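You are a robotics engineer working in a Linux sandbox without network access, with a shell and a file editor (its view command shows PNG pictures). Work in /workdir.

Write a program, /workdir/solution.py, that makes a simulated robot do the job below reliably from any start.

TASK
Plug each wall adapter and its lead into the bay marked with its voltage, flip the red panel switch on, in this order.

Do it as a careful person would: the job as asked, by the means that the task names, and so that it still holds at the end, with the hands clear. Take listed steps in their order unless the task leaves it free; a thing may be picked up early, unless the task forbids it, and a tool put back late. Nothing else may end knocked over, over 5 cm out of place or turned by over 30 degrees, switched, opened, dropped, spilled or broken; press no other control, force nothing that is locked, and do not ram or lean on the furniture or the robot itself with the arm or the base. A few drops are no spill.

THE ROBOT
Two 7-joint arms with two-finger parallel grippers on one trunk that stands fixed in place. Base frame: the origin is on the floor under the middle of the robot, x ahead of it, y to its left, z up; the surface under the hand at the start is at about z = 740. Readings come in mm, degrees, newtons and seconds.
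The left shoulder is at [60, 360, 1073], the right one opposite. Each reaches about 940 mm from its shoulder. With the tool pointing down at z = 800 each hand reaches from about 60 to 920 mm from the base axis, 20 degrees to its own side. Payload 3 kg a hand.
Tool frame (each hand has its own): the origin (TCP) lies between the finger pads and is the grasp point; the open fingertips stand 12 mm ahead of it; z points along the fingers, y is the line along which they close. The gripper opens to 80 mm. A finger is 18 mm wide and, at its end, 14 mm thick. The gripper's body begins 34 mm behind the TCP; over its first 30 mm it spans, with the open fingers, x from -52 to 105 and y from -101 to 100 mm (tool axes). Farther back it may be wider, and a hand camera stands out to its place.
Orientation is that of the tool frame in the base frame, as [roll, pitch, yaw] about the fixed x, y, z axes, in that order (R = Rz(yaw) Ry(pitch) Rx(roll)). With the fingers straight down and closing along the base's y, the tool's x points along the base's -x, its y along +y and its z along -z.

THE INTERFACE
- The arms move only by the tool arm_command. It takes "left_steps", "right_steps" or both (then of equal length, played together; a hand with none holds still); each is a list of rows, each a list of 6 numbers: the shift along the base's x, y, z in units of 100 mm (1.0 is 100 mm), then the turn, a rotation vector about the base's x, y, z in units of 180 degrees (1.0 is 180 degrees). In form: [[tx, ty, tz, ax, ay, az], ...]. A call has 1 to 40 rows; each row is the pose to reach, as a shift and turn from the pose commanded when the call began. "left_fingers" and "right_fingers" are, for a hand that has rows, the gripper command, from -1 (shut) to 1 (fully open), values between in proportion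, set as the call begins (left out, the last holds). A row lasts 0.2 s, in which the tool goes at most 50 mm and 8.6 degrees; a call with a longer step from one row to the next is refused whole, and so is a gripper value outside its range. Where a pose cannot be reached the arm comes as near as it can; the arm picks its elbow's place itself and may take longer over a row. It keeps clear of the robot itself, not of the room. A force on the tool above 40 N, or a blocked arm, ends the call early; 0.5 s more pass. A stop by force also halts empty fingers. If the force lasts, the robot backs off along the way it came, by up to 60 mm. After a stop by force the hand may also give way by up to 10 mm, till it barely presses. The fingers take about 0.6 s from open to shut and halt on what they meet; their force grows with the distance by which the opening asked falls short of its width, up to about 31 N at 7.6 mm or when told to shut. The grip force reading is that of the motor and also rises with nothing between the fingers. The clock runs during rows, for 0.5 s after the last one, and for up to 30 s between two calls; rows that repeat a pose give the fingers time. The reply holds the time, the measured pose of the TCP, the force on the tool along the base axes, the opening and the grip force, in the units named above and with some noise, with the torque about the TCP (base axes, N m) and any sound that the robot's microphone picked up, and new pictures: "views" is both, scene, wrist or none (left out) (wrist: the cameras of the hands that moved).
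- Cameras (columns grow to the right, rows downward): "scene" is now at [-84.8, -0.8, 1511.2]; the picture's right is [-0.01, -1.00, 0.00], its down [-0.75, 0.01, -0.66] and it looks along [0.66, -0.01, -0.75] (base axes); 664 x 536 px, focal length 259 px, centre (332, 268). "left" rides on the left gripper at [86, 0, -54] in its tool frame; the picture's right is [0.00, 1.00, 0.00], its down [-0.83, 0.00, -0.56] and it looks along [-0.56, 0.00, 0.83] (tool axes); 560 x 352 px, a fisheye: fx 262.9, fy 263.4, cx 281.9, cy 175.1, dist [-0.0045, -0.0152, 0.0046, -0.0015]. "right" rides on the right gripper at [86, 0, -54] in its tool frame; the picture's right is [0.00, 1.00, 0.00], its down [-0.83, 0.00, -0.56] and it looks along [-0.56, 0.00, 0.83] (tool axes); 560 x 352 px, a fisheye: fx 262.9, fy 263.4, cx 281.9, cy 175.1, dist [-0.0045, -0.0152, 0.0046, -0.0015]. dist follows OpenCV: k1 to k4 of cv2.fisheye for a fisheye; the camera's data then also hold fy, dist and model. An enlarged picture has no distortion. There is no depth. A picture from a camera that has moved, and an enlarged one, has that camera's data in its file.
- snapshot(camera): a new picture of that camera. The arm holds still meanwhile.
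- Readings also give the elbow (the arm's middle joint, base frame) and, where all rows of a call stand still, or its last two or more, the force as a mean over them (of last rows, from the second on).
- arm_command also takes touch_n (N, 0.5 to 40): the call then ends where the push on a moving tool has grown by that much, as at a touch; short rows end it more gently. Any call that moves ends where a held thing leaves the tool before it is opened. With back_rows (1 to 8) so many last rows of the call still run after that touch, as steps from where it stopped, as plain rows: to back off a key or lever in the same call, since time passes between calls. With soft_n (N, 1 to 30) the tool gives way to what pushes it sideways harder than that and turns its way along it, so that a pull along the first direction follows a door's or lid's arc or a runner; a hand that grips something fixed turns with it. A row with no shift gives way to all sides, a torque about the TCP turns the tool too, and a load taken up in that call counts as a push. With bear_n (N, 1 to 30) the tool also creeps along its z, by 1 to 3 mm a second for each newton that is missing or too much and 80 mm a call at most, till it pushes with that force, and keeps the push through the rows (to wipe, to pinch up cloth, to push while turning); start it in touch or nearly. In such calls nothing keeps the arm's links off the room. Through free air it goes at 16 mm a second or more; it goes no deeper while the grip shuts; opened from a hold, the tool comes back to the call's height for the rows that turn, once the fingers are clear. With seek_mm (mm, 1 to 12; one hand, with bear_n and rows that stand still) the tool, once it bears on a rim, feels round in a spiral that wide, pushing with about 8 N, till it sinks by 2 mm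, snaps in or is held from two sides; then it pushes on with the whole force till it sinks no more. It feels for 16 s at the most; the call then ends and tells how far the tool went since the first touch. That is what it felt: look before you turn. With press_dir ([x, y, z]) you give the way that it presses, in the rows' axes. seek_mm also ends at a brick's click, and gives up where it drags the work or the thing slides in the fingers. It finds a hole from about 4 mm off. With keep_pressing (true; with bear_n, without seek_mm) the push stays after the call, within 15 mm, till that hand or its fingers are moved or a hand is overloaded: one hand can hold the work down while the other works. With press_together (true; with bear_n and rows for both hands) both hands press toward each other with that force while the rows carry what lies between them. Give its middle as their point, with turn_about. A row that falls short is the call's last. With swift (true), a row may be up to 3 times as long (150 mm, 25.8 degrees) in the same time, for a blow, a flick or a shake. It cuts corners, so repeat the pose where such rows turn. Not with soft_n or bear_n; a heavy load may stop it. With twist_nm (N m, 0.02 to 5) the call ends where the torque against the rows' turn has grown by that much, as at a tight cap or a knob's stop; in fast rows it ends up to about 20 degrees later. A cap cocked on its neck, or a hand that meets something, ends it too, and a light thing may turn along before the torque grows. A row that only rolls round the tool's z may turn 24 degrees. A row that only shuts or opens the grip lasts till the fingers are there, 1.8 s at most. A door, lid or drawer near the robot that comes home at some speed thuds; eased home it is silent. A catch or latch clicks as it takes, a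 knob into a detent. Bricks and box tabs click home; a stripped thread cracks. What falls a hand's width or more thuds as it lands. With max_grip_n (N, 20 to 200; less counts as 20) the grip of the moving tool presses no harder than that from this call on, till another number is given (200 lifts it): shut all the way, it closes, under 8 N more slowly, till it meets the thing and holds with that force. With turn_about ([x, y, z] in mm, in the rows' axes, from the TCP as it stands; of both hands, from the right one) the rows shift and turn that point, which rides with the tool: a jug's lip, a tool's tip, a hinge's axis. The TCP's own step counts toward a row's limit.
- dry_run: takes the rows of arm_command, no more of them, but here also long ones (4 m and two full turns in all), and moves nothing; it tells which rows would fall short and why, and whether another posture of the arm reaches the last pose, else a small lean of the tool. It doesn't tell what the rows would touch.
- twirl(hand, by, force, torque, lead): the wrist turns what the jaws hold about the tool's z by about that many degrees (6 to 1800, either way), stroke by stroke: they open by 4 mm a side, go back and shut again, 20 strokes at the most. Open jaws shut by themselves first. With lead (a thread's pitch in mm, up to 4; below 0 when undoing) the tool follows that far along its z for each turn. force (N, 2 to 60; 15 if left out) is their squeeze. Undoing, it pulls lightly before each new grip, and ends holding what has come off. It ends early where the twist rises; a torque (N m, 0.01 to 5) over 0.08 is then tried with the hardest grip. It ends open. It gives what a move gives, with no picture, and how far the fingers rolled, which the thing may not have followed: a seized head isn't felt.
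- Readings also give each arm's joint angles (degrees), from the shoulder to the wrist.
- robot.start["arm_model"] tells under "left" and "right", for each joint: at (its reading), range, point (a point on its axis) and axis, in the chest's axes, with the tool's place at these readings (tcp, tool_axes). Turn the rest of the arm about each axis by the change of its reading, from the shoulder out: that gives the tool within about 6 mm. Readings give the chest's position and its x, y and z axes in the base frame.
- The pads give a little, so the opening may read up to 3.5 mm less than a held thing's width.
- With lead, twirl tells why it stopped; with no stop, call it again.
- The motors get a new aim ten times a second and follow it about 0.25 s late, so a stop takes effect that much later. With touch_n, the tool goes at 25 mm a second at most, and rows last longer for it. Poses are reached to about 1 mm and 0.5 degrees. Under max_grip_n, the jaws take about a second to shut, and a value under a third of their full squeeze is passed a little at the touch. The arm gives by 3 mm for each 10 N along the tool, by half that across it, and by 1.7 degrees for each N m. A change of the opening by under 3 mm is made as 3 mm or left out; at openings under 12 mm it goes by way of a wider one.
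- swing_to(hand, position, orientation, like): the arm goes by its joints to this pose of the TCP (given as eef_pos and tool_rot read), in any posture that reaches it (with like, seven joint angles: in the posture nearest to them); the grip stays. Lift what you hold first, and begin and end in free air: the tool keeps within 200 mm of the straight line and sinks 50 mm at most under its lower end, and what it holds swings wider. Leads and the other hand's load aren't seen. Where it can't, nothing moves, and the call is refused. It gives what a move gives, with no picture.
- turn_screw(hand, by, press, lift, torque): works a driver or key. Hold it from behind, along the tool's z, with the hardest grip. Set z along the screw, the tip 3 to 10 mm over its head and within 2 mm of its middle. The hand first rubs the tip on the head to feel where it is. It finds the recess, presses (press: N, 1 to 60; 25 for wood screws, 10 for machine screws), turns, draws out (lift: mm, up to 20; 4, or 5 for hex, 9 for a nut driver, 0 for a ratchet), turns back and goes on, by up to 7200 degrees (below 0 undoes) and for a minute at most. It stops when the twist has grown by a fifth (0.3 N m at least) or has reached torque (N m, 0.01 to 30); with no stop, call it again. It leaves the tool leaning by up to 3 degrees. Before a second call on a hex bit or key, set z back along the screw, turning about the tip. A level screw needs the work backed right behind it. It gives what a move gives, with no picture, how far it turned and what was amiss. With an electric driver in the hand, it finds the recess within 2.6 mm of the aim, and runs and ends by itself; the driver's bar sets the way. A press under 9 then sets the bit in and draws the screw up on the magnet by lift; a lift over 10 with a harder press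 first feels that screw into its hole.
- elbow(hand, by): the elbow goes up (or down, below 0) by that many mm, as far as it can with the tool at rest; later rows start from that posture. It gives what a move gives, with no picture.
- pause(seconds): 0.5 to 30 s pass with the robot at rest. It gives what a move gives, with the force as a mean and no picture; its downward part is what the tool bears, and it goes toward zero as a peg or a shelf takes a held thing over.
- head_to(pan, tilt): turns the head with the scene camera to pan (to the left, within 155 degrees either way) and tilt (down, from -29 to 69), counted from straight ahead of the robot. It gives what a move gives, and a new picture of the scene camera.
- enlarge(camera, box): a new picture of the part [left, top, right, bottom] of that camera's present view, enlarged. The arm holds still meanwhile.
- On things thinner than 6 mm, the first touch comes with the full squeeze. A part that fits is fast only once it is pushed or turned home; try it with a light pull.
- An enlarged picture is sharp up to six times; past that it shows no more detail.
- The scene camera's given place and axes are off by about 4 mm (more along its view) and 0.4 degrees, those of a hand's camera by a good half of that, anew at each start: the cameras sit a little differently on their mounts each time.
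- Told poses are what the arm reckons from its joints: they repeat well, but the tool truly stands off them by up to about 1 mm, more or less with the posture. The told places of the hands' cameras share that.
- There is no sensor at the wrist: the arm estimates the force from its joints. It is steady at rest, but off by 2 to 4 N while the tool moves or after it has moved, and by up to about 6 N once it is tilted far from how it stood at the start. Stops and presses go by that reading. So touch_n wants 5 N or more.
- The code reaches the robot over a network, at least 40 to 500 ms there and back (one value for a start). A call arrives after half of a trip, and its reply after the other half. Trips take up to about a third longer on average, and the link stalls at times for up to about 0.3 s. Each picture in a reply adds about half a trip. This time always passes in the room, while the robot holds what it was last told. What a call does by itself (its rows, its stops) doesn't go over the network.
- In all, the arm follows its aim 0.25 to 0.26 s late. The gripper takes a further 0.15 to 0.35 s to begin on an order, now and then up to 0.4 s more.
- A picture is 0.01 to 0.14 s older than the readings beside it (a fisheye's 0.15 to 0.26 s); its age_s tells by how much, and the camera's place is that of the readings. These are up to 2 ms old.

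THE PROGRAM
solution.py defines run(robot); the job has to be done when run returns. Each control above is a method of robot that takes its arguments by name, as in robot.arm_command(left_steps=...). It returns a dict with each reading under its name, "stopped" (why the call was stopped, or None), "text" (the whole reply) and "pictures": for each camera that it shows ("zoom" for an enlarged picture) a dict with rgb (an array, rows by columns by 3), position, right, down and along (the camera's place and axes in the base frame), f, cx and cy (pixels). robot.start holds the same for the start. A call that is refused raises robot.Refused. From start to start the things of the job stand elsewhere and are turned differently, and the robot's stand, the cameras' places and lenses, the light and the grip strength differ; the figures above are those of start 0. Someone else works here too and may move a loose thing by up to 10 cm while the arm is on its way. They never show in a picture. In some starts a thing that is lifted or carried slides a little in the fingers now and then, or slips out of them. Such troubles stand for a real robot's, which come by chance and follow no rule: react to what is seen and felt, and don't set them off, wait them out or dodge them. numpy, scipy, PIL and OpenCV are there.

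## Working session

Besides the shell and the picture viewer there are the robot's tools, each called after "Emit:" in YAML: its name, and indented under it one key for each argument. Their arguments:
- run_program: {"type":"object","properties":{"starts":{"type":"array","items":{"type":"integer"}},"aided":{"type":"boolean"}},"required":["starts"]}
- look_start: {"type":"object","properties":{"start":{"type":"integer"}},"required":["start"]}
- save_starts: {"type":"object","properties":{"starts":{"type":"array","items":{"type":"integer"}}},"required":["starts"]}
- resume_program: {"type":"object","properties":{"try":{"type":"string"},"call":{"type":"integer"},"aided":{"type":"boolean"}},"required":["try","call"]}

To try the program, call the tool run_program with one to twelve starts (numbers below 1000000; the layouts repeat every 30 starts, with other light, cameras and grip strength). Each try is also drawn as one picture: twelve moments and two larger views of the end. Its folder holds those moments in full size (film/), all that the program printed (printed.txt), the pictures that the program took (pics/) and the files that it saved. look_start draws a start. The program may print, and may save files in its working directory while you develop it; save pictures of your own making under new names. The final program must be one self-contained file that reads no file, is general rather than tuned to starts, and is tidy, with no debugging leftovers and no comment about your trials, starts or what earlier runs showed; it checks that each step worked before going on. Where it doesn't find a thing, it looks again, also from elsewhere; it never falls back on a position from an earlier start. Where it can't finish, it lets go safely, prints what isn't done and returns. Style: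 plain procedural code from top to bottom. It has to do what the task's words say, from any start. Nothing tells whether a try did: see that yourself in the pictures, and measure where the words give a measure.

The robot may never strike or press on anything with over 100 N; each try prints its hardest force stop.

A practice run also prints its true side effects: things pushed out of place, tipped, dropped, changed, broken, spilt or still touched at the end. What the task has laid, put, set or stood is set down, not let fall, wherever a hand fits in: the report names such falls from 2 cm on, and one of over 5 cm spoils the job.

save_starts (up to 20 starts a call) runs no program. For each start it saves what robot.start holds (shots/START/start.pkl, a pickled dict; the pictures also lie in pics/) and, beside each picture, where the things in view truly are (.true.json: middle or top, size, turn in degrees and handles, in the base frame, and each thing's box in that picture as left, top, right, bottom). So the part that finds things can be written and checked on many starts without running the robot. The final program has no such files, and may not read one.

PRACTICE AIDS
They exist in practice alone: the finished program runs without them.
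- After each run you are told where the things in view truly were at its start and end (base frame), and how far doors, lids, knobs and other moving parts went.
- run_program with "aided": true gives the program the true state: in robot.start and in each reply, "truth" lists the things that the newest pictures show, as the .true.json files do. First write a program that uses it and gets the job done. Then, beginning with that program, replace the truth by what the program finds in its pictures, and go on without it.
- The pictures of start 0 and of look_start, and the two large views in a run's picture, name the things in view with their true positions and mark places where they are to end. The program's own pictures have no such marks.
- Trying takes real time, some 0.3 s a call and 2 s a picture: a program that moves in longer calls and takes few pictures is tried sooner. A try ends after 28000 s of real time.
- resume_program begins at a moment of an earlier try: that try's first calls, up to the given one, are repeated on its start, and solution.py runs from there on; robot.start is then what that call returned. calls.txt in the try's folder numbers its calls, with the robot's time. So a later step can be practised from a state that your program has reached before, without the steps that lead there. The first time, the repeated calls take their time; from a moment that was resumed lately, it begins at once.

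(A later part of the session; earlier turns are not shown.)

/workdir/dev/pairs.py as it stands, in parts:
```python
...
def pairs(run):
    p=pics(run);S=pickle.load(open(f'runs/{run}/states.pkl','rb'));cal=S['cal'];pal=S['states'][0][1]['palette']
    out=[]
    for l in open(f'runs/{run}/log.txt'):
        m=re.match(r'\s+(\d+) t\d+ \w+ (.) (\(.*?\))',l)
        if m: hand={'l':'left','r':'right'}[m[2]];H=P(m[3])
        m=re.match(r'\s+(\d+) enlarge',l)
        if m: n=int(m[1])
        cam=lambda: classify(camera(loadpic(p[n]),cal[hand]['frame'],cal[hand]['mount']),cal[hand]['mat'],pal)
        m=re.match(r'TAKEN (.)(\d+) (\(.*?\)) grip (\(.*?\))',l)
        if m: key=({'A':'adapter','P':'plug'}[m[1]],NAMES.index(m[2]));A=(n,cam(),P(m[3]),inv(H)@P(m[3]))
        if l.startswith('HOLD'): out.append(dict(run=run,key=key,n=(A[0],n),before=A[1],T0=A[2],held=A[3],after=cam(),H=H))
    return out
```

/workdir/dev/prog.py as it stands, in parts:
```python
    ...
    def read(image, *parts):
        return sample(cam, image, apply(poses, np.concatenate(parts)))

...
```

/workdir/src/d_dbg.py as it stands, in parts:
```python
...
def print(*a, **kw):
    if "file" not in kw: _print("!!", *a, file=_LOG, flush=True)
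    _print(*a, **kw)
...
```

Emit:
run_program:
  starts: [0,2,4,5,8,13,15,16]
  aided: true

```text
start 0: the program ran to its end; ended at 210 s after 129 calls; force stops 0; side effects: none; picture: runs/009_start0/film.png
truly, at the start (base frame, mm): five volt lead middle [434.0, 205.0, 743.0]; five volt wall adapter middle [553.0, 208.0, 754.0], turned -104.0 degrees; five volt barrel plug middle [556.0, 149.0, 745.0], turned -104.0 degrees; nine volt lead middle [449.0, 330.0, 743.0]; nine volt wall adapter middle [563.0, 362.0, 754.0], turned -90.0 degrees; nine volt barrel plug middle [581.0, 306.0, 745.0], turned -90.0 degrees; twelve volt lead middle [432.0, 35.0, 744.0]; twelve volt wall adapter middle [538.0, 88.0, 754.0], turned -79.0 degrees; twelve volt barrel plug middle [566.0, 36.0, 746.0], turned -79.0 degrees; fifteen volt lead middle [483.0, -204.0, 743.0]; fifteen volt wall adapter middle [601.0, -193.0, 754.0], turned -100.0 degrees; fifteen volt barrel plug middle [609.0, -251.0, 745.0], turned -100.0 degrees; nineteen volt lead middle [490.0, -14.0, 744.0]; nineteen volt wall adapter middle [608.0, -30.0, 754.0], turned -113.0 degrees; nineteen volt barrel plug middle [603.0, -88.0, 745.0], turned -113.0 degrees; red panel switch middle [674.0, -237.0, 792.0], turned to -25.0 degrees (shut -25.0, open 25.0)
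truly, at the end (base frame, mm): five volt lead middle [552.0, 293.0, 760.0]; five volt wall adapter middle [664.0, 324.0, 780.0], turned -90.0 degrees; five volt barrel plug middle [681.0, 272.0, 780.0], turned -89.0 degrees; nine volt lead middle [449.0, 330.0, 743.0]; nine volt wall adapter middle [563.0, 362.0, 754.0], turned -90.0 degrees; nine volt barrel plug middle [581.0, 306.0, 745.0], turned -90.0 degrees; twelve volt lead middle [498.0, 58.0, 751.0]; twelve volt wall adapter middle [664.0, 99.0, 780.0], turned -89.0 degrees; twelve volt barrel plug middle [567.0, 33.0, 746.0], turned -67.0 degrees; fifteen volt lead middle [483.0, -204.0, 743.0]; fifteen volt wall adapter middle [601.0, -193.0, 754.0], turned -100.0 degrees; fifteen volt barrel plug middle [609.0, -251.0, 745.0], turned -100.0 degrees; nineteen volt lead middle [480.0, -12.0, 745.0]; nineteen volt wall adapter middle [522.0, -29.0, 756.0], turned -85.0 degrees; nineteen volt barrel plug middle [602.0, -89.0, 746.0], turned -116.0 degrees; red panel switch middle [674.0, -237.0, 792.0], turned to -25.0 degrees (shut -25.0, open 25.0)
truly, parts that move: red panel switch turns from -25 (shut) to 25 (open) degrees: -25 at the start, -25 to -25 on the way, -25 at the end
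the plug for bay 5 from the switch: it stopped 4.5 mm short
Not done: the adapter for bay 1 from the switch isn't plugged in
Not done: the adapter for bay 2 from the switch isn't plugged in
Not done: the adapter for bay 4 from the switch isn't plugged in
Not done: the plug for bay 1 from the switch isn't plugged in
Not done: the plug for bay 2 from the switch isn't plugged in
Not done: the plug for bay 3 from the switch isn't plugged in
Not done: the plug for bay 4 from the switch isn't plugged in
Not done: the switch isn't on

start 2: the program ran to its end; ended at 7 s after 7 calls; force stops 0; side effects: none; picture: runs/009_start2/film.png
truly, at the start (base frame, mm): five volt lead middle [378.0, 166.0, 743.0]; five volt wall adapter middle [492.0, 199.0, 754.0], turned -89.0 degrees; five volt barrel plug middle [510.0, 143.0, 745.0], turned -89.0 degrees; nine volt lead middle [360.0, 379.0, 743.0]; nine volt wall adapter middle [479.0, 368.0, 754.0], turned -111.0 degrees; nine volt barrel plug middle [476.0, 309.0, 745.0], turned -111.0 degrees; twelve volt lead middle [398.0, 51.0, 743.0]; twelve volt wall adapter middle [510.0, 92.0, 754.0], turned -85.0 degrees; twelve volt barrel plug middle [532.0, 38.0, 745.0], turned -85.0 degrees; fifteen volt lead middle [388.0, -142.0, 744.0]; fifteen volt wall adapter middle [507.0, -142.0, 754.0], turned -106.0 degrees; fifteen volt barrel plug middle [509.0, -201.0, 745.0], turned -106.0 degrees; nineteen volt lead middle [412.0, -72.0, 743.0]; nineteen volt wall adapter middle [523.0, -27.0, 754.0], turned -84.0 degrees; nineteen volt barrel plug middle [546.0, -81.0, 745.0], turned -84.0 degrees; red panel switch middle [574.0, -237.0, 792.0], turned to -25.0 degrees (shut -25.0, open 25.0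)
truly, at the end (base frame, mm): five volt lead middle [378.0, 166.0, 743.0]; five volt wall adapter middle [492.0, 199.0, 754.0], turned -89.0 degrees; five volt barrel plug middle [510.0, 143.0, 745.0], turned -89.0 degrees; nine volt lead middle [360.0, 379.0, 743.0]; nine volt wall adapter middle [479.0, 368.0, 754.0], turned -111.0 degrees; nine volt barrel plug middle [476.0, 309.0, 745.0], turned -111.0 degrees; twelve volt lead middle [398.0, 51.0, 743.0]; twelve volt wall adapter middle [510.0, 92.0, 754.0], turned -85.0 degrees; twelve volt barrel plug middle [532.0, 38.0, 745.0], turned -85.0 degrees; fifteen volt lead middle [388.0, -142.0, 744.0]; fifteen volt wall adapter middle [507.0, -142.0, 754.0], turned -106.0 degrees; fifteen volt barrel plug middle [509.0, -201.0, 745.0], turned -106.0 degrees; nineteen volt lead middle [412.0, -72.0, 743.0]; nineteen volt wall adapter middle [523.0, -27.0, 754.0], turned -84.0 degrees; nineteen volt barrel plug middle [546.0, -81.0, 745.0], turned -84.0 degrees; red panel switch middle [574.0, -237.0, 792.0], turned to -25.0 degrees (shut -25.0, open 25.0)
truly, parts that move: red panel switch turns from -25 (shut) to 25 (open) degrees: -25 at the start, -25 to -25 on the way, -25 at the end
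Stopped: it found no way there; nothing moved
Not done: the adapter for bay 1 from the switch isn't plugged in
Not done: the adapter for bay 2 from the switch isn't plugged in
Not done: the adapter for bay 3 from the switch isn't plugged in
Not done: the adapter for bay 4 from the switch isn't plugged in
Not done: the adapter for bay 5 from the switch isn't plugged in
Not done: the plug for bay 1 from the switch isn't plugged in
Not done: the plug for bay 2 from the switch isn't plugged in
Not done: the plug for bay 3 from the switch isn't plugged in
Not done: the plug for bay 4 from the switch isn't plugged in
Not done: the plug for bay 5 from the switch isn't plugged in
Not done: the switch isn't on

start 4: the program ran to its end; ended at 210 s after 125 calls; force stops 0; side effects: none; picture: runs/009_start4/film.png
truly, at the start (base frame, mm): five volt lead middle [342.0, 133.0, 743.0]; five volt wall adapter middle [457.0, 164.0, 754.0], turned -90.0 degrees; five volt barrel plug middle [475.0, 108.0, 745.0], turned -90.0 degrees; nine volt lead middle [409.0, 307.0, 743.0]; nine volt wall adapter middle [527.0, 317.0, 754.0], turned -101.0 degrees; nine volt barrel plug middle [534.0, 258.0, 745.0], turned -101.0 degrees; twelve volt lead middle [410.0, 37.0, 743.0]; twelve volt wall adapter middle [527.0, 60.0, 754.0], turned -94.0 degrees; twelve volt barrel plug middle [541.0, 3.0, 745.0], turned -94.0 degrees; fifteen volt lead middle [418.0, -224.0, 743.0]; fifteen volt wall adapter middle [534.0, -251.0, 754.0], turned -119.0 degrees; fifteen volt barrel plug middle [523.0, -309.0, 745.0], turned -119.0 degrees; nineteen volt lead middle [421.0, -65.0, 743.0]; nineteen volt wall adapter middle [539.0, -52.0, 754.0], turned -99.0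 degrees; nineteen volt barrel plug middle [548.0, -110.0, 745.0], turned -99.0 degrees; red panel switch middle [624.0, -287.0, 792.0], turned to -25.0 degrees (shut -25.0, open 25.0)
truly, at the end (base frame, mm): five volt lead middle [342.0, 133.0, 743.0]; five volt wall adapter middle [457.0, 164.0, 754.0], turned -90.0 degrees; five volt barrel plug middle [475.0, 108.0, 746.0], turned -91.0 degrees; nine volt lead middle [409.0, 307.0, 743.0]; nine volt wall adapter middle [527.0, 317.0, 754.0], turned -101.0 degrees; nine volt barrel plug middle [534.0, 258.0, 745.0], turned -101.0 degrees; twelve volt lead middle [413.0, 68.0, 750.0]; twelve volt wall adapter middle [614.0, 50.0, 780.0], turned -91.0 degrees; twelve volt barrel plug middle [387.0, 5.0, 746.0], turned -91.0 degrees; fifteen volt lead middle [418.0, -224.0, 743.0]; fifteen volt wall adapter middle [534.0, -251.0, 754.0], turned -119.0 degrees; fifteen volt barrel plug middle [523.0, -309.0, 745.0], turned -119.0 degrees; nineteen volt lead middle [421.0, -65.0, 743.0]; nineteen volt wall adapter middle [539.0, -52.0, 754.0], turned -98.0 degrees; nineteen volt barrel plug middle [548.0, -110.0, 745.0], turned -99.0 degrees; red panel switch middle [624.0, -287.0, 792.0], turned to -25.0 degrees (shut -25.0, open 25.0)
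truly, parts that move: red panel switch turns from -25 (shut) to 25 (open) degrees: -25 at the start, -25 to -25 on the way, -25 at the end
the plug for bay 3 from the switch: the fingers met something on the way down
the plug for bay 3 from the switch: it stopped 2.3 mm short
Not done: the adapter for bay 1 from the switch isn't plugged in
Not done: the adapter for bay 2 from the switch isn't plugged in
Not done: the adapter for bay 4 from the switch isn't plugged in
Not done: the adapter for bay 5 from the switch isn't plugged in
Not done: the plug for bay 1 from the switch isn't plugged in
Not done: the plug for bay 2 from the switch isn't plugged in
Not done: the plug for bay 3 from the switch isn't plugged in
Not done: the plug for bay 4 from the switch isn't plugged in
Not done: the plug for bay 5 from the switch isn't plugged in
Not done: the switch isn't on

start 5: the program ran to its end; ended at 191 s after 128 calls; force stops 0; side effects: none; picture: runs/009_start5/film.png
truly, at the start (base frame, mm): five volt lead middle [395.0, 71.0, 743.0]; five volt wall adapter middle [484.0, 150.0, 754.0], turned -64.0 degrees; five volt barrel plug middle [525.0, 108.0, 745.0], turned -64.0 degrees; nine volt lead middle [460.0, 245.0, 743.0]; nine volt wall adapter middle [579.0, 249.0, 754.0], turned -104.0 degrees; nine volt barrel plug middle [583.0, 190.0, 745.0], turned -104.0 degrees; twelve volt lead middle [494.0, 19.0, 743.0]; twelve volt wall adapter middle [607.0, 55.0, 754.0], turned -88.0 degrees; twelve volt barrel plug middle [627.0, -1.0, 745.0], turned -88.0 degrees; fifteen volt lead middle [452.0, -229.0, 743.0]; fifteen volt wall adapter middle [570.0, -210.0, 754.0], turned -97.0 degrees; fifteen volt barrel plug middle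 [581.0, -268.0, 745.0], turned -97.0 degrees; nineteen volt lead middle [517.0, -134.0, 743.0]; nineteen volt wall adapter middle [614.0, -64.0, 754.0], turned -70.0 degrees; nineteen volt barrel plug middle [650.0, -111.0, 745.0], turned -70.0 degrees; red panel switch middle [674.0, -287.0, 792.0], turned to -25.0 degrees (shut -25.0, open 25.0)
truly, at the end (base frame, mm): five volt lead middle [553.0, 253.0, 759.0]; five volt wall adapter middle [664.0, 274.0, 780.0], turned -90.0 degrees; five volt barrel plug middle [682.0, 222.0, 780.0], turned -90.0 degrees; nine volt lead middle [444.0, 258.0, 743.0]; nine volt wall adapter middle [543.0, 318.0, 754.0], turned -90.0 degrees; nine volt barrel plug middle [583.0, 190.0, 745.0], turned -104.0 degrees; twelve volt lead middle [552.0, 30.0, 759.0]; twelve volt wall adapter middle [663.0, 50.0, 780.0], turned -90.0 degrees; twelve volt barrel plug middle [681.0, -2.0, 780.0], turned -92.0 degrees; fifteen volt lead middle [452.0, -229.0, 743.0]; fifteen volt wall adapter middle [570.0, -210.0, 754.0], turned -97.0 degrees; fifteen volt barrel plug middle [581.0, -268.0, 745.0], turned -97.0 degrees; nineteen volt lead middle [517.0, -134.0, 743.0]; nineteen volt wall adapter middle [614.0, -64.0, 754.0], turned -70.0 degrees; nineteen volt barrel plug middle [650.0, -111.0, 745.0], turned -70.0 degrees; red panel switch middle [674.0, -287.0, 792.0], turned to -25.0 degrees (shut -25.0, open 25.0)
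truly, parts that move: red panel switch turns from -25 (shut) to 25 (open) degrees: -25 at the start, -25 to -25 on the way, -25 at the end
Not done: the adapter for bay 1 from the switch isn't plugged in
Not done: the adapter for bay 2 from the switch isn't plugged in
Not done: the adapter for bay 4 from the switch isn't plugged in
Not done: the plug for bay 1 from the switch isn't plugged in
Not done: the plug for bay 2 from the switch isn't plugged in
Not done: the plug for bay 4 from the switch isn't plugged in
Not done: the switch isn't on

start 8: the program ran to its end; ended at 7 s after 7 calls; force stops 0; side effects: none; picture: runs/009_start8/film.png
truly, at the start (base frame, mm): five volt lead middle [356.0, 142.0, 743.0]; five volt wall adapter middle [458.0, 202.0, 754.0], turned -75.0 degrees; five volt barrel plug middle [490.0, 153.0, 745.0], turned -75.0 degrees; nine volt lead middle [366.0, 381.0, 743.0]; nine volt wall adapter middle [483.0, 360.0, 754.0], turned -116.0 degrees; nine volt barrel plug middle [474.0, 302.0, 745.0], turned -116.0 degrees; twelve volt lead middle [360.0, 45.0, 743.0]; twelve volt wall adapter middle [467.0, 96.0, 754.0], turned -81.0 degrees; twelve volt barrel plug middle [494.0, 43.0, 745.0], turned -81.0 degrees; fifteen volt lead middle [371.0, -231.0, 743.0]; fifteen volt wall adapter middle [484.0, -195.0, 754.0], turned -88.0 degrees; fifteen volt barrel plug middle [504.0, -250.0, 745.0], turned -88.0 degrees; nineteen volt lead middle [383.0, -71.0, 743.0]; nineteen volt wall adapter middle [488.0, -14.0, 754.0], turned -77.0 degrees; nineteen volt barrel plug middle [517.0, -65.0, 745.0], turned -77.0 degrees; red panel switch middle [574.0, -237.0, 792.0], turned to -25.0 degrees (shut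 -25.0, open 25.0)
truly, at the end (base frame, mm): five volt lead middle [356.0, 142.0, 743.0]; five volt wall adapter middle [458.0, 202.0, 754.0], turned -75.0 degrees; five volt barrel plug middle [490.0, 153.0, 745.0], turned -75.0 degrees; nine volt lead middle [366.0, 381.0, 743.0]; nine volt wall adapter middle [483.0, 360.0, 754.0], turned -116.0 degrees; nine volt barrel plug middle [474.0, 302.0, 745.0], turned -116.0 degrees; twelve volt lead middle [360.0, 45.0, 743.0]; twelve volt wall adapter middle [467.0, 96.0, 754.0], turned -81.0 degrees; twelve volt barrel plug middle [494.0, 43.0, 745.0], turned -81.0 degrees; fifteen volt lead middle [371.0, -231.0, 743.0]; fifteen volt wall adapter middle [484.0, -195.0, 754.0], turned -88.0 degrees; fifteen volt barrel plug middle [504.0, -250.0, 745.0], turned -88.0 degrees; nineteen volt lead middle [383.0, -71.0, 743.0]; nineteen volt wall adapter middle [488.0, -14.0, 754.0], turned -77.0 degrees; nineteen volt barrel plug middle [517.0, -65.0, 745.0], turned -77.0 degrees; red panel switch middle [574.0, -237.0, 792.0], turned to -25.0 degrees (shut -25.0, open 25.0)
truly, parts that move: red panel switch turns from -25 (shut) to 25 (open) degrees: -25 at the start, -25 to -25 on the way, -25 at the end
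Stopped: it found no way there; nothing moved
Not done: the adapter for bay 1 from the switch isn't plugged in
Not done: the adapter for bay 2 from the switch isn't plugged in
Not done: the adapter for bay 3 from the switch isn't plugged in
Not done: the adapter for bay 4 from the switch isn't plugged in
Not done: the adapter for bay 5 from the switch isn't plugged in
Not done: the plug for bay 1 from the switch isn't plugged in
Not done: the plug for bay 2 from the switch isn't plugged in
Not done: the plug for bay 3 from the switch isn't plugged in
Not done: the plug for bay 4 from the switch isn't plugged in
Not done: the plug for bay 5 from the switch isn't plugged in
Not done: the switch isn't on

start 13: the program ran to its end; ended at 212 s after 115 calls; force stops 0; side effects: none; picture: runs/009_start13/film.png
truly, at the start (base frame, mm): five volt lead middle [447.0, 55.0, 743.0]; five volt wall adapter middle [554.0, 108.0, 754.0], turned -79.0 degrees; five volt barrel plug middle [582.0, 57.0, 745.0], turned -79.0 degrees; nine volt lead middle [448.0, 237.0, 743.0]; nine volt wall adapter middle [566.0, 251.0, 754.0], turned -99.0 degrees; nine volt barrel plug middle [575.0, 193.0, 745.0], turned -99.0 degrees; twelve volt lead middle [431.0, -49.0, 743.0]; twelve volt wall adapter middle [540.0, -1.0, 754.0], turned -82.0 degrees; twelve volt barrel plug middle [565.0, -54.0, 745.0], turned -82.0 degrees; fifteen volt lead middle [448.0, -237.0, 743.0]; fifteen volt wall adapter middle [566.0, -217.0, 754.0], turned -96.0 degrees; fifteen volt barrel plug middle [577.0, -275.0, 745.0], turned -96.0 degrees; nineteen volt lead middle [425.0, -152.0, 743.0]; nineteen volt wall adapter middle [536.0, -108.0, 754.0], turned -84.0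 degrees; nineteen volt barrel plug middle [560.0, -162.0, 745.0], turned -84.0 degrees; red panel switch middle [674.0, -337.0, 792.0], turned to -25.0 degrees (shut -25.0, open 25.0)
truly, at the end (base frame, mm): five volt lead middle [447.0, 55.0, 743.0]; five volt wall adapter middle [554.0, 108.0, 754.0], turned -79.0 degrees; five volt barrel plug middle [582.0, 57.0, 745.0], turned -79.0 degrees; nine volt lead middle [448.0, 237.0, 743.0]; nine volt wall adapter middle [566.0, 251.0, 754.0], turned -99.0 degrees; nine volt barrel plug middle [575.0, 193.0, 745.0], turned -99.0 degrees; twelve volt lead middle [553.0, -18.0, 759.0]; twelve volt wall adapter middle [664.0, 0.0, 780.0], turned -90.0 degrees; twelve volt barrel plug middle [681.0, -52.0, 780.0], turned -90.0 degrees; fifteen volt lead middle [545.0, -131.0, 760.0]; fifteen volt wall adapter middle [664.0, -112.0, 780.0], turned -90.0 degrees; fifteen volt barrel plug middle [671.0, -163.0, 746.0], turned -88.0 degrees; nineteen volt lead middle [419.0, -153.0, 743.0]; nineteen volt wall adapter middle [521.0, -112.0, 754.0], turned -81.0 degrees; nineteen volt barrel plug middle [559.0, -161.0, 745.0], turned -84.0 degrees; red panel switch middle [674.0, -337.0, 792.0], turned to -25.0 degrees (shut -25.0, open 25.0)
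truly, parts that move: red panel switch turns from -25 (shut) to 25 (open) degrees: -25 at the start, -25 to -25 on the way, -25 at the end
Not done: the adapter for bay 1 from the switch isn't plugged in
Not done: the adapter for bay 4 from the switch isn't plugged in
Not done: the adapter for bay 5 from the switch isn't plugged in
Not done: the plug for bay 1 from the switch isn't plugged in
Not done: the plug for bay 2 from the switch isn't plugged in
Not done: the plug for bay 4 from the switch isn't plugged in
Not done: the plug for bay 5 from the switch isn't plugged in
Not done: the switch isn't on

start 15: the program ran to its end; ended at 200 s after 109 calls; force stops 0; side effects: none; picture: runs/009_start15/film.png
truly, at the start (base frame, mm): five volt lead middle [383.0, 240.0, 743.0]; five volt wall adapter middle [501.0, 255.0, 754.0], turned -98.0 degrees; five volt barrel plug middle [510.0, 197.0, 745.0], turned -98.0 degrees; nine volt lead middle [438.0, 320.0, 743.0]; nine volt wall adapter middle [541.0, 380.0, 754.0], turned -75.0 degrees; nine volt barrel plug middle [572.0, 331.0, 745.0], turned -75.0 degrees; twelve volt lead middle [432.0, 114.0, 743.0]; twelve volt wall adapter middle [548.0, 143.0, 754.0], turned -91.0 degrees; twelve volt barrel plug middle [564.0, 87.0, 745.0], turned -91.0 degrees; fifteen volt lead middle [424.0, -115.0, 743.0]; fifteen volt wall adapter middle [542.0, -132.0, 754.0], turned -114.0 degrees; fifteen volt barrel plug middle [535.0, -191.0, 745.0], turned -114.0 degrees; nineteen volt lead middle [404.0, -10.0, 743.0]; nineteen volt wall adapter middle [521.0, 10.0, 754.0], turned -95.0 degrees; nineteen volt barrel plug middle [533.0, -47.0, 745.0], turned -95.0 degrees; red panel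 switch middle [624.0, -187.0, 792.0], turned to -25.0 degrees (shut -25.0, open 25.0)
truly, at the end (base frame, mm): five volt lead middle [383.0, 240.0, 743.0]; five volt wall adapter middle [501.0, 255.0, 754.0], turned -98.0 degrees; five volt barrel plug middle [510.0, 197.0, 745.0], turned -98.0 degrees; nine volt lead middle [438.0, 320.0, 743.0]; nine volt wall adapter middle [541.0, 380.0, 754.0], turned -75.0 degrees; nine volt barrel plug middle [572.0, 331.0, 745.0], turned -75.0 degrees; twelve volt lead middle [433.0, 114.0, 743.0]; twelve volt wall adapter middle [548.0, 143.0, 754.0], turned -91.0 degrees; twelve volt barrel plug middle [564.0, 87.0, 746.0], turned -94.0 degrees; fifteen volt lead middle [502.0, 16.0, 757.0]; fifteen volt wall adapter middle [614.0, 38.0, 779.0], turned -90.0 degrees; fifteen volt barrel plug middle [632.0, -14.0, 779.0], turned -90.0 degrees; nineteen volt lead middle [386.0, 4.0, 744.0]; nineteen volt wall adapter middle [474.0, 80.0, 757.0], turned -88.0 degrees; nineteen volt barrel plug middle [533.0, -47.0, 746.0], turned -96.0 degrees; red panel switch middle [624.0, -187.0, 792.0], turned to -25.0 degrees (shut -25.0, open 25.0)
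truly, parts that move: red panel switch turns from -25 (shut) to 25 (open) degrees: -25 at the start, -25 to -25 on the way, -25 at the end
the adapter for bay 1 from the switch: the fingers shut to 43.5 mm
the adapter for bay 1 from the switch: the fingers shut to 43.2 mm
the adapter for bay 1 from the switch: the fingers shut to 43.2 mm
Not done: the adapter for bay 1 from the switch isn't plugged in
Not done: the adapter for bay 3 from the switch isn't plugged in
Not done: the adapter for bay 4 from the switch isn't plugged in
Not done: the adapter for bay 5 from the switch isn't plugged in
Not done: the plug for bay 1 from the switch isn't plugged in
Not done: the plug for bay 3 from the switch isn't plugged in
Not done: the plug for bay 4 from the switch isn't plugged in
Not done: the plug for bay 5 from the switch isn't plugged in
Not done: the switch isn't on

start 16: the program ran to its end; ended at 7 s after 7 calls; force stops 0; side effects: none; picture: runs/009_start16/film.png
truly, at the start (base frame, mm): five volt lead middle [326.0, 192.0, 743.0]; five volt wall adapter middle [444.0, 208.0, 754.0], turned -98.0 degrees; five volt barrel plug middle [454.0, 150.0, 745.0], turned -98.0 degrees; nine volt lead middle [378.0, 255.0, 744.0]; nine volt wall adapter middle [480.0, 315.0, 754.0], turned -75.0 degrees; nine volt barrel plug middle [512.0, 265.0, 745.0], turned -76.0 degrees; twelve volt lead middle [376.0, 55.0, 743.0]; twelve volt wall adapter middle [490.0, 91.0, 754.0], turned -88.0 degrees; twelve volt barrel plug middle [509.0, 36.0, 745.0], turned -88.0 degrees; fifteen volt lead middle [393.0, -256.0, 743.0]; fifteen volt wall adapter middle [476.0, -171.0, 754.0], turned -60.0 degrees; fifteen volt barrel plug middle [519.0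, -210.0, 745.0], turned -60.0 degrees; nineteen volt lead middle [414.0, -101.0, 743.0]; nineteen volt wall adapter middle [508.0, -28.0, 754.0], turned -68.0 degrees; nineteen volt barrel plug middle [545.0, -73.0, 745.0], turned -68.0 degrees; red panel switch middle [574.0, -237.0, 792.0], turned to -25.0 degrees (shut -25.0, open 25.0)
truly, at the end (base frame, mm): five volt lead middle [326.0, 192.0, 743.0]; five volt wall adapter middle [444.0, 208.0, 754.0], turned -98.0 degrees; five volt barrel plug middle [454.0, 150.0, 745.0], turned -98.0 degrees; nine volt lead middle [378.0, 255.0, 744.0]; nine volt wall adapter middle [480.0, 315.0, 754.0], turned -75.0 degrees; nine volt barrel plug middle [512.0, 265.0, 745.0], turned -76.0 degrees; twelve volt lead middle [376.0, 55.0, 743.0]; twelve volt wall adapter middle [490.0, 91.0, 754.0], turned -88.0 degrees; twelve volt barrel plug middle [509.0, 36.0, 745.0], turned -88.0 degrees; fifteen volt lead middle [393.0, -256.0, 743.0]; fifteen volt wall adapter middle [476.0, -171.0, 754.0], turned -60.0 degrees; fifteen volt barrel plug middle [519.0, -210.0, 745.0], turned -60.0 degrees; nineteen volt lead middle [414.0, -101.0, 743.0]; nineteen volt wall adapter middle [508.0, -28.0, 754.0], turned -68.0 degrees; nineteen volt barrel plug middle [545.0, -73.0, 745.0], turned -68.0 degrees; red panel switch middle [574.0, -237.0, 792.0], turned to -25.0 degrees (shut -25.0, open 25.0)
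truly, parts that move: red panel switch turns from -25 (shut) to 25 (open) degrees: -25 at the start, -25 to -25 on the way, -25 at the end
Stopped: it found no way there; nothing moved
Not done: the adapter for bay 1 from the switch isn't plugged in
Not done: the adapter for bay 2 from the switch isn't plugged in
Not done: the adapter for bay 3 from the switch isn't plugged in
Not done: the adapter for bay 4 from the switch isn't plugged in
Not done: the adapter for bay 5 from the switch isn't plugged in
Not done: the plug for bay 1 from the switch isn't plugged in
Not done: the plug for bay 2 from the switch isn't plugged in
Not done: the plug for bay 3 from the switch isn't plugged in
Not done: the plug for bay 4 from the switch isn't plugged in
Not done: the plug for bay 5 from the switch isn't plugged in
Not done: the switch isn't on
```

```bash
cd /workdir; cut -c1-200 runs/009_start2/log.txt; cat > dev/lg.py <<'E'
"""compact log: lg.py RUN [from to]"""
import sys,re
L=open(f'runs/{sys.argv[1]}/log.txt').read().split('\n');a,b=(int(sys.argv[2]),int(sys.argv[3])) if len(sys.argv)>2 else (0,1e9)
n=0;out=[]
for l in L:
    m=re.match(r'\s+(\d+) ',l)
    if m:n=int(m[1])
    if not a<=n<=b or "enlarge {'camera': 'scene'" in l: continue
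    if l.strip().startswith('off') and out: out[-1]+=' '+re.sub(r'\s+',' ',l.strip());continue
    if l.strip().startswith('off'):continue
    if 'enlarge' in l: l=l.split('{')[0]
    if ' swi ' in l: l=l.split('{')[0]+(l.split('}')[1] if '}' in l else '')
    l=re.sub(r"'(left|right)_fingers'","f",l).replace(', ',' ').replace("'",'').replace('0.32499999999999996','.325')
    out.append(l.strip())
print('\n'.join(x[:330] for x in out))
E
python3 dev/lg.py 009_start0 0 85
```

```text
  1 enlarge {'camera': 'scene', 'box': [191, 215, 376, 366]} 
  2 enlarge {'camera': 'scene', 'box': [324, 227, 508, 389]} 
CAL ('(599.0 -240.7 0.0 y-0.4 l-0.0 r0.0)', array([ 0.  ,  0.3 ,  1.17, -0.06, -0.28,  0.14]))
  3 t4 swi l (-110.1 439.8 935.6 y-179.9 l-20.2 r0.1) F [0.7, 1.6, 1.2] w 80.0 q [41, -6, -24, 154, -34, 14, 49] {'position': [492.19290104736353, 200.1051526465433, 935.0], 'orientation': [-179.99999
  4 t5 arm l (-109.9 440.0 879.4 y-179.9 l-19.6 r0.2) F [-0.4, 1.4, 1.4] w 80.0 q [39, 4, -23, 153, -41, 4, 56]  
      off [ 0.1 -0.  -0.6] 0.4 rest 2
  5 enlarge {'camera': 'left', 'box': [128, 161, 435, 251]} 
  6 t7 arm l (-109.8 440.0 934.9 y-180.0 l-19.6 r0.2) F [-0.5, 0.8, 0.9] w 80.0 q [38, -6, -21, 154, -32, 14, 46]  
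      off [ 0.1  0.  -0.1] 0.1 rest 0
7 swing_to REFUSED it found no way there; nothing moved
!! Stopped: it found no way there; nothing moved
!! Not done: the adapter for bay 1 from the switch isn't plugged in
!! Not done: the adapter for bay 2 from the switch isn't plugged in
!! Not done: the adapter for bay 3 from the switch isn't plugged in
!! Not done: the adapter for bay 4 from the switch isn't plugged in
!! Not done: the adapter for bay 5 from the switch isn't plugged in
!! Not done: the plug for bay 1 from the switch isn't plugged in
!! Not done: the plug for bay 2 from the switch isn't plugged in
!! Not done: the plug for bay 3 from the switch isn't plugged in
!! Not done: the plug for bay 4 from the switch isn't plugged in
!! Not done: the plug for bay 5 from the switch isn't plugged in
!! Not done: the switch isn't on
CAL ((696.5 -237.9 0.0 y-0.1 l-0.0 r0.0) array([-0.    0.02  0.08 -0.01  0.1  -0.09]))
3 t4 swi l (-110.0 440.0 934.8 y-179.9 l-19.8 r-0.2) F [1.5 0.8 2.3] w 80.0 q [-16 8 31 138 -31 17 42]
4 t5 arm l (-110.5 439.8 879.7 y-179.9 l-20.3 r0.3) F [3.4 -0.4 -0.6] w 80.0 q [-9 16 21 136 -49 12 56] off [-0.5 -0.2 -0.3] 0.4 rest 2
5 enlarge
6 t7 arm l (-110.6 439.8 934.9 y-179.9 l-20.5 r0.5) F [1.8 0.5 2.0] w 80.0 q [-16 8 30 138 -31 16 42] off [-0.1 -0. -0.1] 0.3 rest 0
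7 t10 swi l (-159.9 440.0 934.9 y0.0 l45.2 r0.1) F [2.5 -0.6 0.8] w 80.0 q [-74 34 89 147 -120 39 -69]
8 t12 arm l (-160.5 440.4 850.0 y0.1 l44.8 r0.0) F [3.0 0.7 0.3] w 80.0 q [-58 42 71 145 -134 46 -61] off [-0.5 0.4 0. ] 0.2 rest 2
9 enlarge
CAL ((692.6 -238.2 0.0 y-0.1 l-0.0 r0.0) array([ 1.99  1.73 -0.63 -0.02 -0.02  0.25]))
10 t14 arm l (-156.6 440.6 934.9 y0.2 l44.7 r0.0) F [3.2 1.8 1.1] w 80.0 q [-74 32 89 147 -119 38 -69] off [-0.1 -0.1 -0.1] 0.1 rest 0
11 t16 swi l (-74.1 638.5 1039.5 y-0.0 l15.0 r-0.2) F [3.2 1.3 0.5] w 80.0 q [-82 84 107 123 -85 89 -137]
12 t18 swi r (-110.1 140.2 934.7 y-180.0 l-20.1 r-0.2) F [1.9 2.6 0.5] w 80.0 q [16 12 9 130 -29 21 51]
13 t20 arm r (-110.0 139.8 880.2 y-179.9 l-20.0 r0.4) F [0.0 2.7 -0.3] w 80.0 q [20 19 4 129 -37 16 58] off [-0. -0.2 0.2] 0.4 rest 2
14 enlarge
15 t21 arm r (-109.6 139.0 935.4 y-179.9 l-20.0 r0.4) F [-0.4 3.3 -1.4] w 80.0 q [16 12 9 129 -29 22 51] off [ 0.4 -0.9 0.4] 0.0 rest 0
16 t25 swi r (-159.8 140.1 935.0 y0.0 l44.8 r0.2) F [1.0 2.9 -1.7] w 80.0 q [-50 34 82 139 -112 48 -67]
17 t27 arm r (-160.3 140.1 850.3 y-0.2 l45.3 r0.2) F [0.6 3.8 -0.4] w 80.0 q [-37 43 67 138 -125 54 -58] off [-0.3 0.1 0.3] 0.3 rest 2
18 enlarge
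CAL ((693.5 -237.5 0.0 y-0.1 l-0.0 r0.0) array([ 0.04  1.51 -3.98 -0.04  0.08 -0.02]))
19 t29 arm r (-157.4 139.8 934.5 y-0.3 l45.1 r0.2) F [1.4 3.9 -0.8] w 80.0 q [-50 34 82 140 -112 48 -66] off [-0.1 0.2 -0.5] 0.2 rest 0
20 t32 swi r (-72.8 -162.9 1040.4 y0.3 l14.9 r0.2) F [-0.4 2.1 -0.4] w 80.0 q [-82 84 107 123 -85 89 -137]
SURVEY A19(-86.2 206.8 -23) A15(-92.8 44.1 -10) A12(-155.5 325.2 11) A9(-130.7 599.4 -0) A5(-141.2 444.5 -14) P19(-91.3 148.4 -23) P15(-83.7 -14.4 -9) P12(-127.9 273.3 11) P9(-111.4 543.2 -0) P5(-137.9 385.8 -16)
JOB (A5 (True,)) for 5
23 t38 swi l (-151.0 446.6 934.9 y-14.7 l30.0 r0.2) F [2.1 0.3 0.0] w 80.0 q [-75 37 85 143 -93 28 -111]
24 t39 arm l (-150.9 447.3 820.1 y-14.4 l30.0 r-0.3) F [2.6 -0.1 1.7] w 53.0 q [-58 49 64 138 -119 32 -94] {f: .325} off [ 0. 0.3 -0.3] 0.3 rest 1
25 enlarge
26 t41 arm l (-150.3 447.7 791.8 y-13.9 l30.1 r-0.3) F [1.9 1.9 2.1] w 53.0 q [-56 53 61 136 -124 34 -92] off [ 0.5 0.3 -0.6] 0.4 rest 0
27 t44 arm l (-150.7 447.4 758.7 y-13.9 l30.0 r-0.3) F [4.0 0.7 2.2] w 53.0 q [-53 58 57 134 -130 35 -90] {touch_n: 9} off [0.1 0. 0.3] 0.3 rest 1
28 t45 arm l (-150.7 447.3 758.8 y-13.9 l30.1 r-0.3) F [4.0 1.7 2.6] w 41.8 q [-53 58 57 134 -130 35 -90] {f: -1.0}
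29 enlarge
TAKEN A5 (-140.9 444.7 754.0 y-14.3 l-0.0 r0.0) grip (-10.9 -0.5 4.9 y0.4 l29.9 r-0.5) was (-141.1 444.9 754.0 y-14.3 l-0.0 r0.0) true [-140.3  445.   754. ] yaw -104.0 tilt 90
30 t49 arm l (-85.4 560.9 796.2 y0.5 l29.7 r-0.8) F [1.4 1.7 -0.1] w 41.8 q [-62 53 57 129 -118 31 -95] off [-0.1 0.4 0.4] 0.4 rest 1
31 enlarge
HOLD A5 (-75.8 560.6 790.8 y-0.0 l-0.6 r-0.4) grip (-10.8 -0.5 5.0 y0.4 l30.1 r-0.5) true [-75.5 561.1 791. ] yaw -90.0 tilt 90
32 t52 arm l (-65.1 560.9 785.0 y0.6 l30.1 r-0.8) F [2.8 1.0 -0.1] w 41.8 q [-59 55 55 125 -118 31 -96] off [ 0.2 0.4 -0. ] 0.3 rest 3
33 t54 arm l (-54.9 561.1 784.9 y0.5 l30.0 r-0.2) F [-0.2 3.6 -3.2] w 41.8 q [-59 56 56 123 -117 32 -97] {touch_n: 11} off [-0.1 0.6 -0.1] 0.3 rest 0
34 t56 arm l (-39.3 561.3 785.1 y0.7 l29.9 r-0.4) F [-15.4 4.3 2.5] w 41.8 q [-57 57 55 120 -115 32 -99] {touch_n: 38} [heard: snap] off [-5. 0.1 0.2] 0.2 rest 0
35 t57 pau l (-39.3 561.3 785.1 y0.7 l29.9 r-0.3) F [-15.2 4.3 2.4] w 41.8 q [-57 57 55 120 -115 32 -99] {seconds: 0.5}
36 t58 arm l (-39.3 561.3 784.9 y0.6 l30.1 r-0.3) F [10.5 0.6 0.6] w 41.8 q [-57 57 55 120 -115 32 -99] {touch_n: 38} off [ 3. 0. -0.2] 0.2 rest 0
37 t60 arm l (-39.3 561.2 785.0 y0.6 l30.0 r-0.3) F [1.6 0.5 1.5] w 52.8 q [-57 57 55 120 -115 32 -99] {f: .325}
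38 t62 arm l (-39.7 561.2 935.0 y0.7 l30.0 r-0.3) F [2.2 -0.7 0.3] w 52.8 q [-70 41 72 128 -87 31 -116] off [-0.4 -0. 0. ] 0.1 rest 0
39 t64 swi l (-74.2 638.5 1040.4 y-0.0 l15.2 r-0.0) F [1.5 1.8 0.3] w 52.8 q [-82 84 107 123 -85 89 -137]
SURVEY A19(-86.2 206.7 -23) A15(-92.7 44.1 -10) A12(-155.4 325.3 11) A9(-130.6 599.4 0) A5*(-29.2 -0.2 0) P19(-89.9 147.9 -24) P15(-83.6 -14.4 -9) P12(-127.8 273.3 11) P9(-111.3 543.2 0) P5(-137.9 384.3 -24)
JOB (P5 (True,)) for 5
42 t69 swi l (-143.3 386.5 935.3 y-24.4 l25.2 r0.2) F [2.1 2.1 1.6] w 52.8 q [-65 58 87 138 -92 49 -124]
43 t71 arm l (-142.3 386.6 817.4 y-24.2 l24.6 r-0.2) F [2.4 -0.4 0.7] w 17.8 q [-55 65 69 133 -109 44 -116] {f: -0.55} off [ 0.5 0. -0.4] 0.5 rest 1
44 enlarge
45 t72 arm l (-142.3 386.8 789.4 y-24.2 l24.6 r-0.2) F [1.7 2.7 2.0] w 17.8 q [-53 66 66 132 -113 43 -114] off [ 0.5 -0.1 -0.4] 0.4 rest 0
46 t75 arm l (-142.2 386.7 755.6 y-24.2 l24.6 r-0.2) F [4.1 1.1 1.3] w 17.8 q [-51 70 62 129 -118 43 -112] {touch_n: 9} off [ 0.6 -0.2 -0.2] 0.4 rest 1
47 t76 arm l (-142.2 386.8 755.7 y-24.2 l24.6 r-0.2) F [4.2 1.0 1.2] w 9.9 q [-51 70 62 129 -118 43 -112] {f: -1.0}
48 enlarge
TAKEN P5 (-137.7 384.7 745.6 y-29.9 l-0.0 r0.0) grip (-5.5 -1.5 10.2 y5.8 l24.4 r-0.3) was (-137.8 384.6 745.6 y-24.2 l-0.0 r0.0) true [-137.2  385.   746. ] yaw -115.0 tilt 90
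49 t80 arm l (-77.7 507.1 792.4 y5.4 l24.3 r-0.3) F [3.8 2.7 1.0] w 9.7 q [-61 65 66 127 -111 50 -98] off [ 0.3 -0.4 -0.3] 0.4 rest 1
50 enlarge
HOLD P5 (-73.0 507.9 782.3 y5.0 l-0.3 r-0.0) grip (-6.1 -0.4 10.2 y0.4 l24.4 r-0.3) true [-72.5 508.1 782. ] yaw -85.0 tilt 90
INJECT [ 2.1 -1.4]
51 t83 arm l (-33.2 506.4 791.1 y0.4 l24.4 r-0.6) F [1.7 2.1 -0.5] w 9.7 q [-57 69 65 119 -108 47 -109] off [ 0.4 -0.2 -0.5] 0.3 rest 3
52 t84 arm l (-33.7 506.9 791.4 y0.2 l24.4 r-0.1) F [2.5 0.4 0.5] w 9.7 q [-57 69 65 119 -108 47 -108] off [-0.1 0.3 -0.2] 0.2 rest 2
53 t86 arm l (-25.4 506.8 791.3 y0.2 l24.2 r0.0) F [-5.5 1.3 1.7] w 9.7 q [-56 69 65 117 -107 47 -109] {touch_n: 11} off [-2.3 0.2 -0.3] 0.4 rest 0
54 t88 arm l (-23.4 506.7 789.9 y0.2 l23.2 r-0.1) F [-24.7 3.3 1.3] w 9.7 q [-56 69 65 116 -106 48 -111] {touch_n: 38} off [-8.3 -0.1 -1.4] 1.0 rest 0
55 t89 pau l (-23.4 506.8 789.9 y0.2 l23.2 r-0.1) F [-24.6 3.0 0.8] w 9.7 q [-56 69 65 116 -106 48 -111] {seconds: 0.5}
56 t90 arm l (-26.3 506.8 790.1 y0.3 l23.3 r-0.1) F [3.2 1.8 1.6] w 9.7 q [-56 69 65 117 -106 48 -110] {touch_n: 38} off [ 0.1 -0. 0.2] 0.1 rest 0
57 t91 arm l (-26.3 507.1 790.0 y0.3 l23.0 r-0.0) F [3.5 1.9 1.7] w 17.7 q [-56 69 65 117 -106 48 -111] {f: -0.55}
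58 t93 arm l (-26.2 507.4 935.3 y0.3 l22.9 r0.0) F [0.8 1.4 0.6] w 17.7 q [-65 60 82 121 -88 55 -119] off [0.1 0.3 0.3] 0.1 rest 0
!! the plug for bay 5 from the switch: it stopped 4.5 mm short
59 t94 arm l (-26.2 507.4 935.2 y0.3 l23.0 r-0.0) F [0.6 1.4 0.4] w 17.7 q [-65 60 82 121 -88 55 -119] {f: -0.55}
60 t95 arm l (-26.9 508.0 965.4 y0.3 l23.0 r-0.0) F [2.6 0.7 0.3] w 17.7 q [-66 58 85 121 -85 56 -121] off [-0.7 0.6 0.2] 0.0 rest 0
61 t96 swi l (-73.3 637.8 1040.0 y0.2 l15.0 r-0.0) F [3.2 -0.6 0.4] w 17.7 q [-89 55 98 125 -65 64 -142]
SURVEY A19(-86.2 206.7 -23) A15(-92.7 44.1 -10) A12(-155.4 325.3 11) A9(-130.6 599.5 0) A5*(-29.3 -0.2 0) P19(-89.9 148.0 -24) P15(-83.6 -14.4 -9) P12(-127.8 273.4 11) P9(-113.2 543.3 0) P5(-21.1 505.9 2)
JOB (L5 (False,)) for 5
64 t102 swi l (-150.2 505.6 934.7 y0.1 l24.9 r0.1) F [4.0 1.5 2.8] w 17.7 q [-83 48 91 145 -90 45 -108]
65 t104 arm l (-149.9 506.2 894.6 y-0.2 l25.3 r-0.1) F [2.5 0.6 1.2] w 79.8 q [-78 48 82 144 -98 42 -103] {f: 1.0} off [ 0.1 0.3 -0.4] 0.4 rest 1
66 enlarge
67 t106 arm l (-117.3 504.6 787.3 y3.1 l-0.2 r-0.0) F [2.1 1.4 -0.2] w 13.6 q [-57 60 65 124 -75 54 -120] {f: -0.65} off [0.5 0.2 0.4] 0.2 rest 0
68 t109 arm l (-117.2 504.5 753.5 y3.1 l-0.0 r-0.1) F [1.8 -0.1 0.7] w 13.6 q [-54 62 61 123 -79 52 -119] {touch_n: 8} off [0.6 0.1 0.6] 0.1 rest 0
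69 t110 arm l (-117.2 504.6 753.6 y3.1 l-0.0 r-0.1) F [1.7 0.1 0.8] w 2.4 q [-54 62 61 123 -79 52 -119] {f: -1.0}
70 t116 arm l (-247.0 504.9 757.5 y0.2 l0.3 r0.0) F [2.9 0.4 0.1] w 2.0 q [-66 54 63 145 -88 46 -109] {touch_n: 12} off [0.4 0.4 0.6] 0.4 rest 0
71 t118 arm l (-246.9 504.9 757.5 y-0.3 l0.3 r0.0) F [1.4 1.4 0.3] w 13.9 q [-66 54 63 145 -88 46 -110] {f: -0.65}
72 t119 arm l (-247.1 505.2 934.6 y-0.4 l0.4 r0.1) F [2.8 1.6 0.3] w 13.9 q [-91 51 101 150 -59 61 -124] off [-0.2 0.3 -0.4] 0.2 rest 0
73 t121 swi l (-73.4 638.6 1040.3 y-0.0 l14.8 r0.0) F [1.7 0.9 -0.4] w 13.9 q [-90 52 98 125 -63 63 -144]
SURVEY A19(-86.2 206.8 -23) A15(-92.7 44.1 -10) A12(-155.4 325.3 11) A9(-130.5 599.4 -0) A5*(-29.2 -0.3 0) P19(-90.0 148.0 -25) P15(-83.7 -14.4 -8) P12(-127.7 273.3 11) P9(-111.1 543.1 1) P5(-150.0 503.1 5)
JOB (P5 (True,)) for 5
76 t126 swi l (-155.6 502.3 934.9 y5.3 l25.0 r0.1) F [1.9 0.0 2.5] w 13.9 q [-83 43 92 145 -88 44 -102]
77 t128 arm l (-155.3 503.2 817.5 y5.2 l25.0 r0.1) F [1.4 0.6 1.2] w 17.9 q [-66 50 68 141 -111 42 -87] {f: -0.55} off [ 0.1 0.5 -0.3] 0.1 rest 1
78 enlarge
79 t130 arm l (-155.4 503.5 790.1 y3.9 l25.0 r0.1) F [0.8 -0.1 0.8] w 17.9 q [-62 52 63 139 -115 42 -86] off [0.2 0.4 0.3] 0.2 rest 0
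80 t132 arm l (-155.6 503.4 755.6 y4.0 l25.0 r0.1) F [1.4 2.9 3.0] w 17.9 q [-59 57 59 137 -121 43 -83] {touch_n: 9} off [ 0. 0.3 -0.2] 0.1 rest 1
81 t134 arm l (-155.6 503.4 755.6 y4.0 l25.0 r0.1) F [1.4 2.9 3.0] w 9.9 q [-59 57 59 137 -121 43 -83] {f: -1.0}
82 enlarge
TAKEN P5 (-150.5 504.0 745.6 y4.9 l-0.0 r0.0) grip (-6.7 -0.4 10.3 y-0.8 l24.8 r0.0) was (-150.2 503.5 745.6 y4.1 l-0.0 r0.0) true [-149.4  504.   746. ] yaw -85.0 tilt 90
83 t137 arm l (-78.8 508.9 792.3 y-0.9 l24.9 r-0.3) F [1.5 2.8 1.1] w 9.9 q [-57 57 60 127 -109 38 -101] off [ 0.5 0.3 -0.3] 0.4 rest 1
84 enlarge
HOLD P5 (-73.5 509.0 782.2 y-1.0 l-0.1 r-0.4) grip (-6.8 -0.6 10.3 y-0.0 l24.8 r0.0) true [-73.5 509.1 782. ] yaw -90.0 tilt 89
85 t139 arm l (-33.8 508.8 790.5 y0.1 l24.7 r-0.3) F [1.6 0.4 0.5] w 9.9 q [-53 61 59 118 -105 40 -106] off [0.5 0.4 0.2] 0.3 rest 3
```

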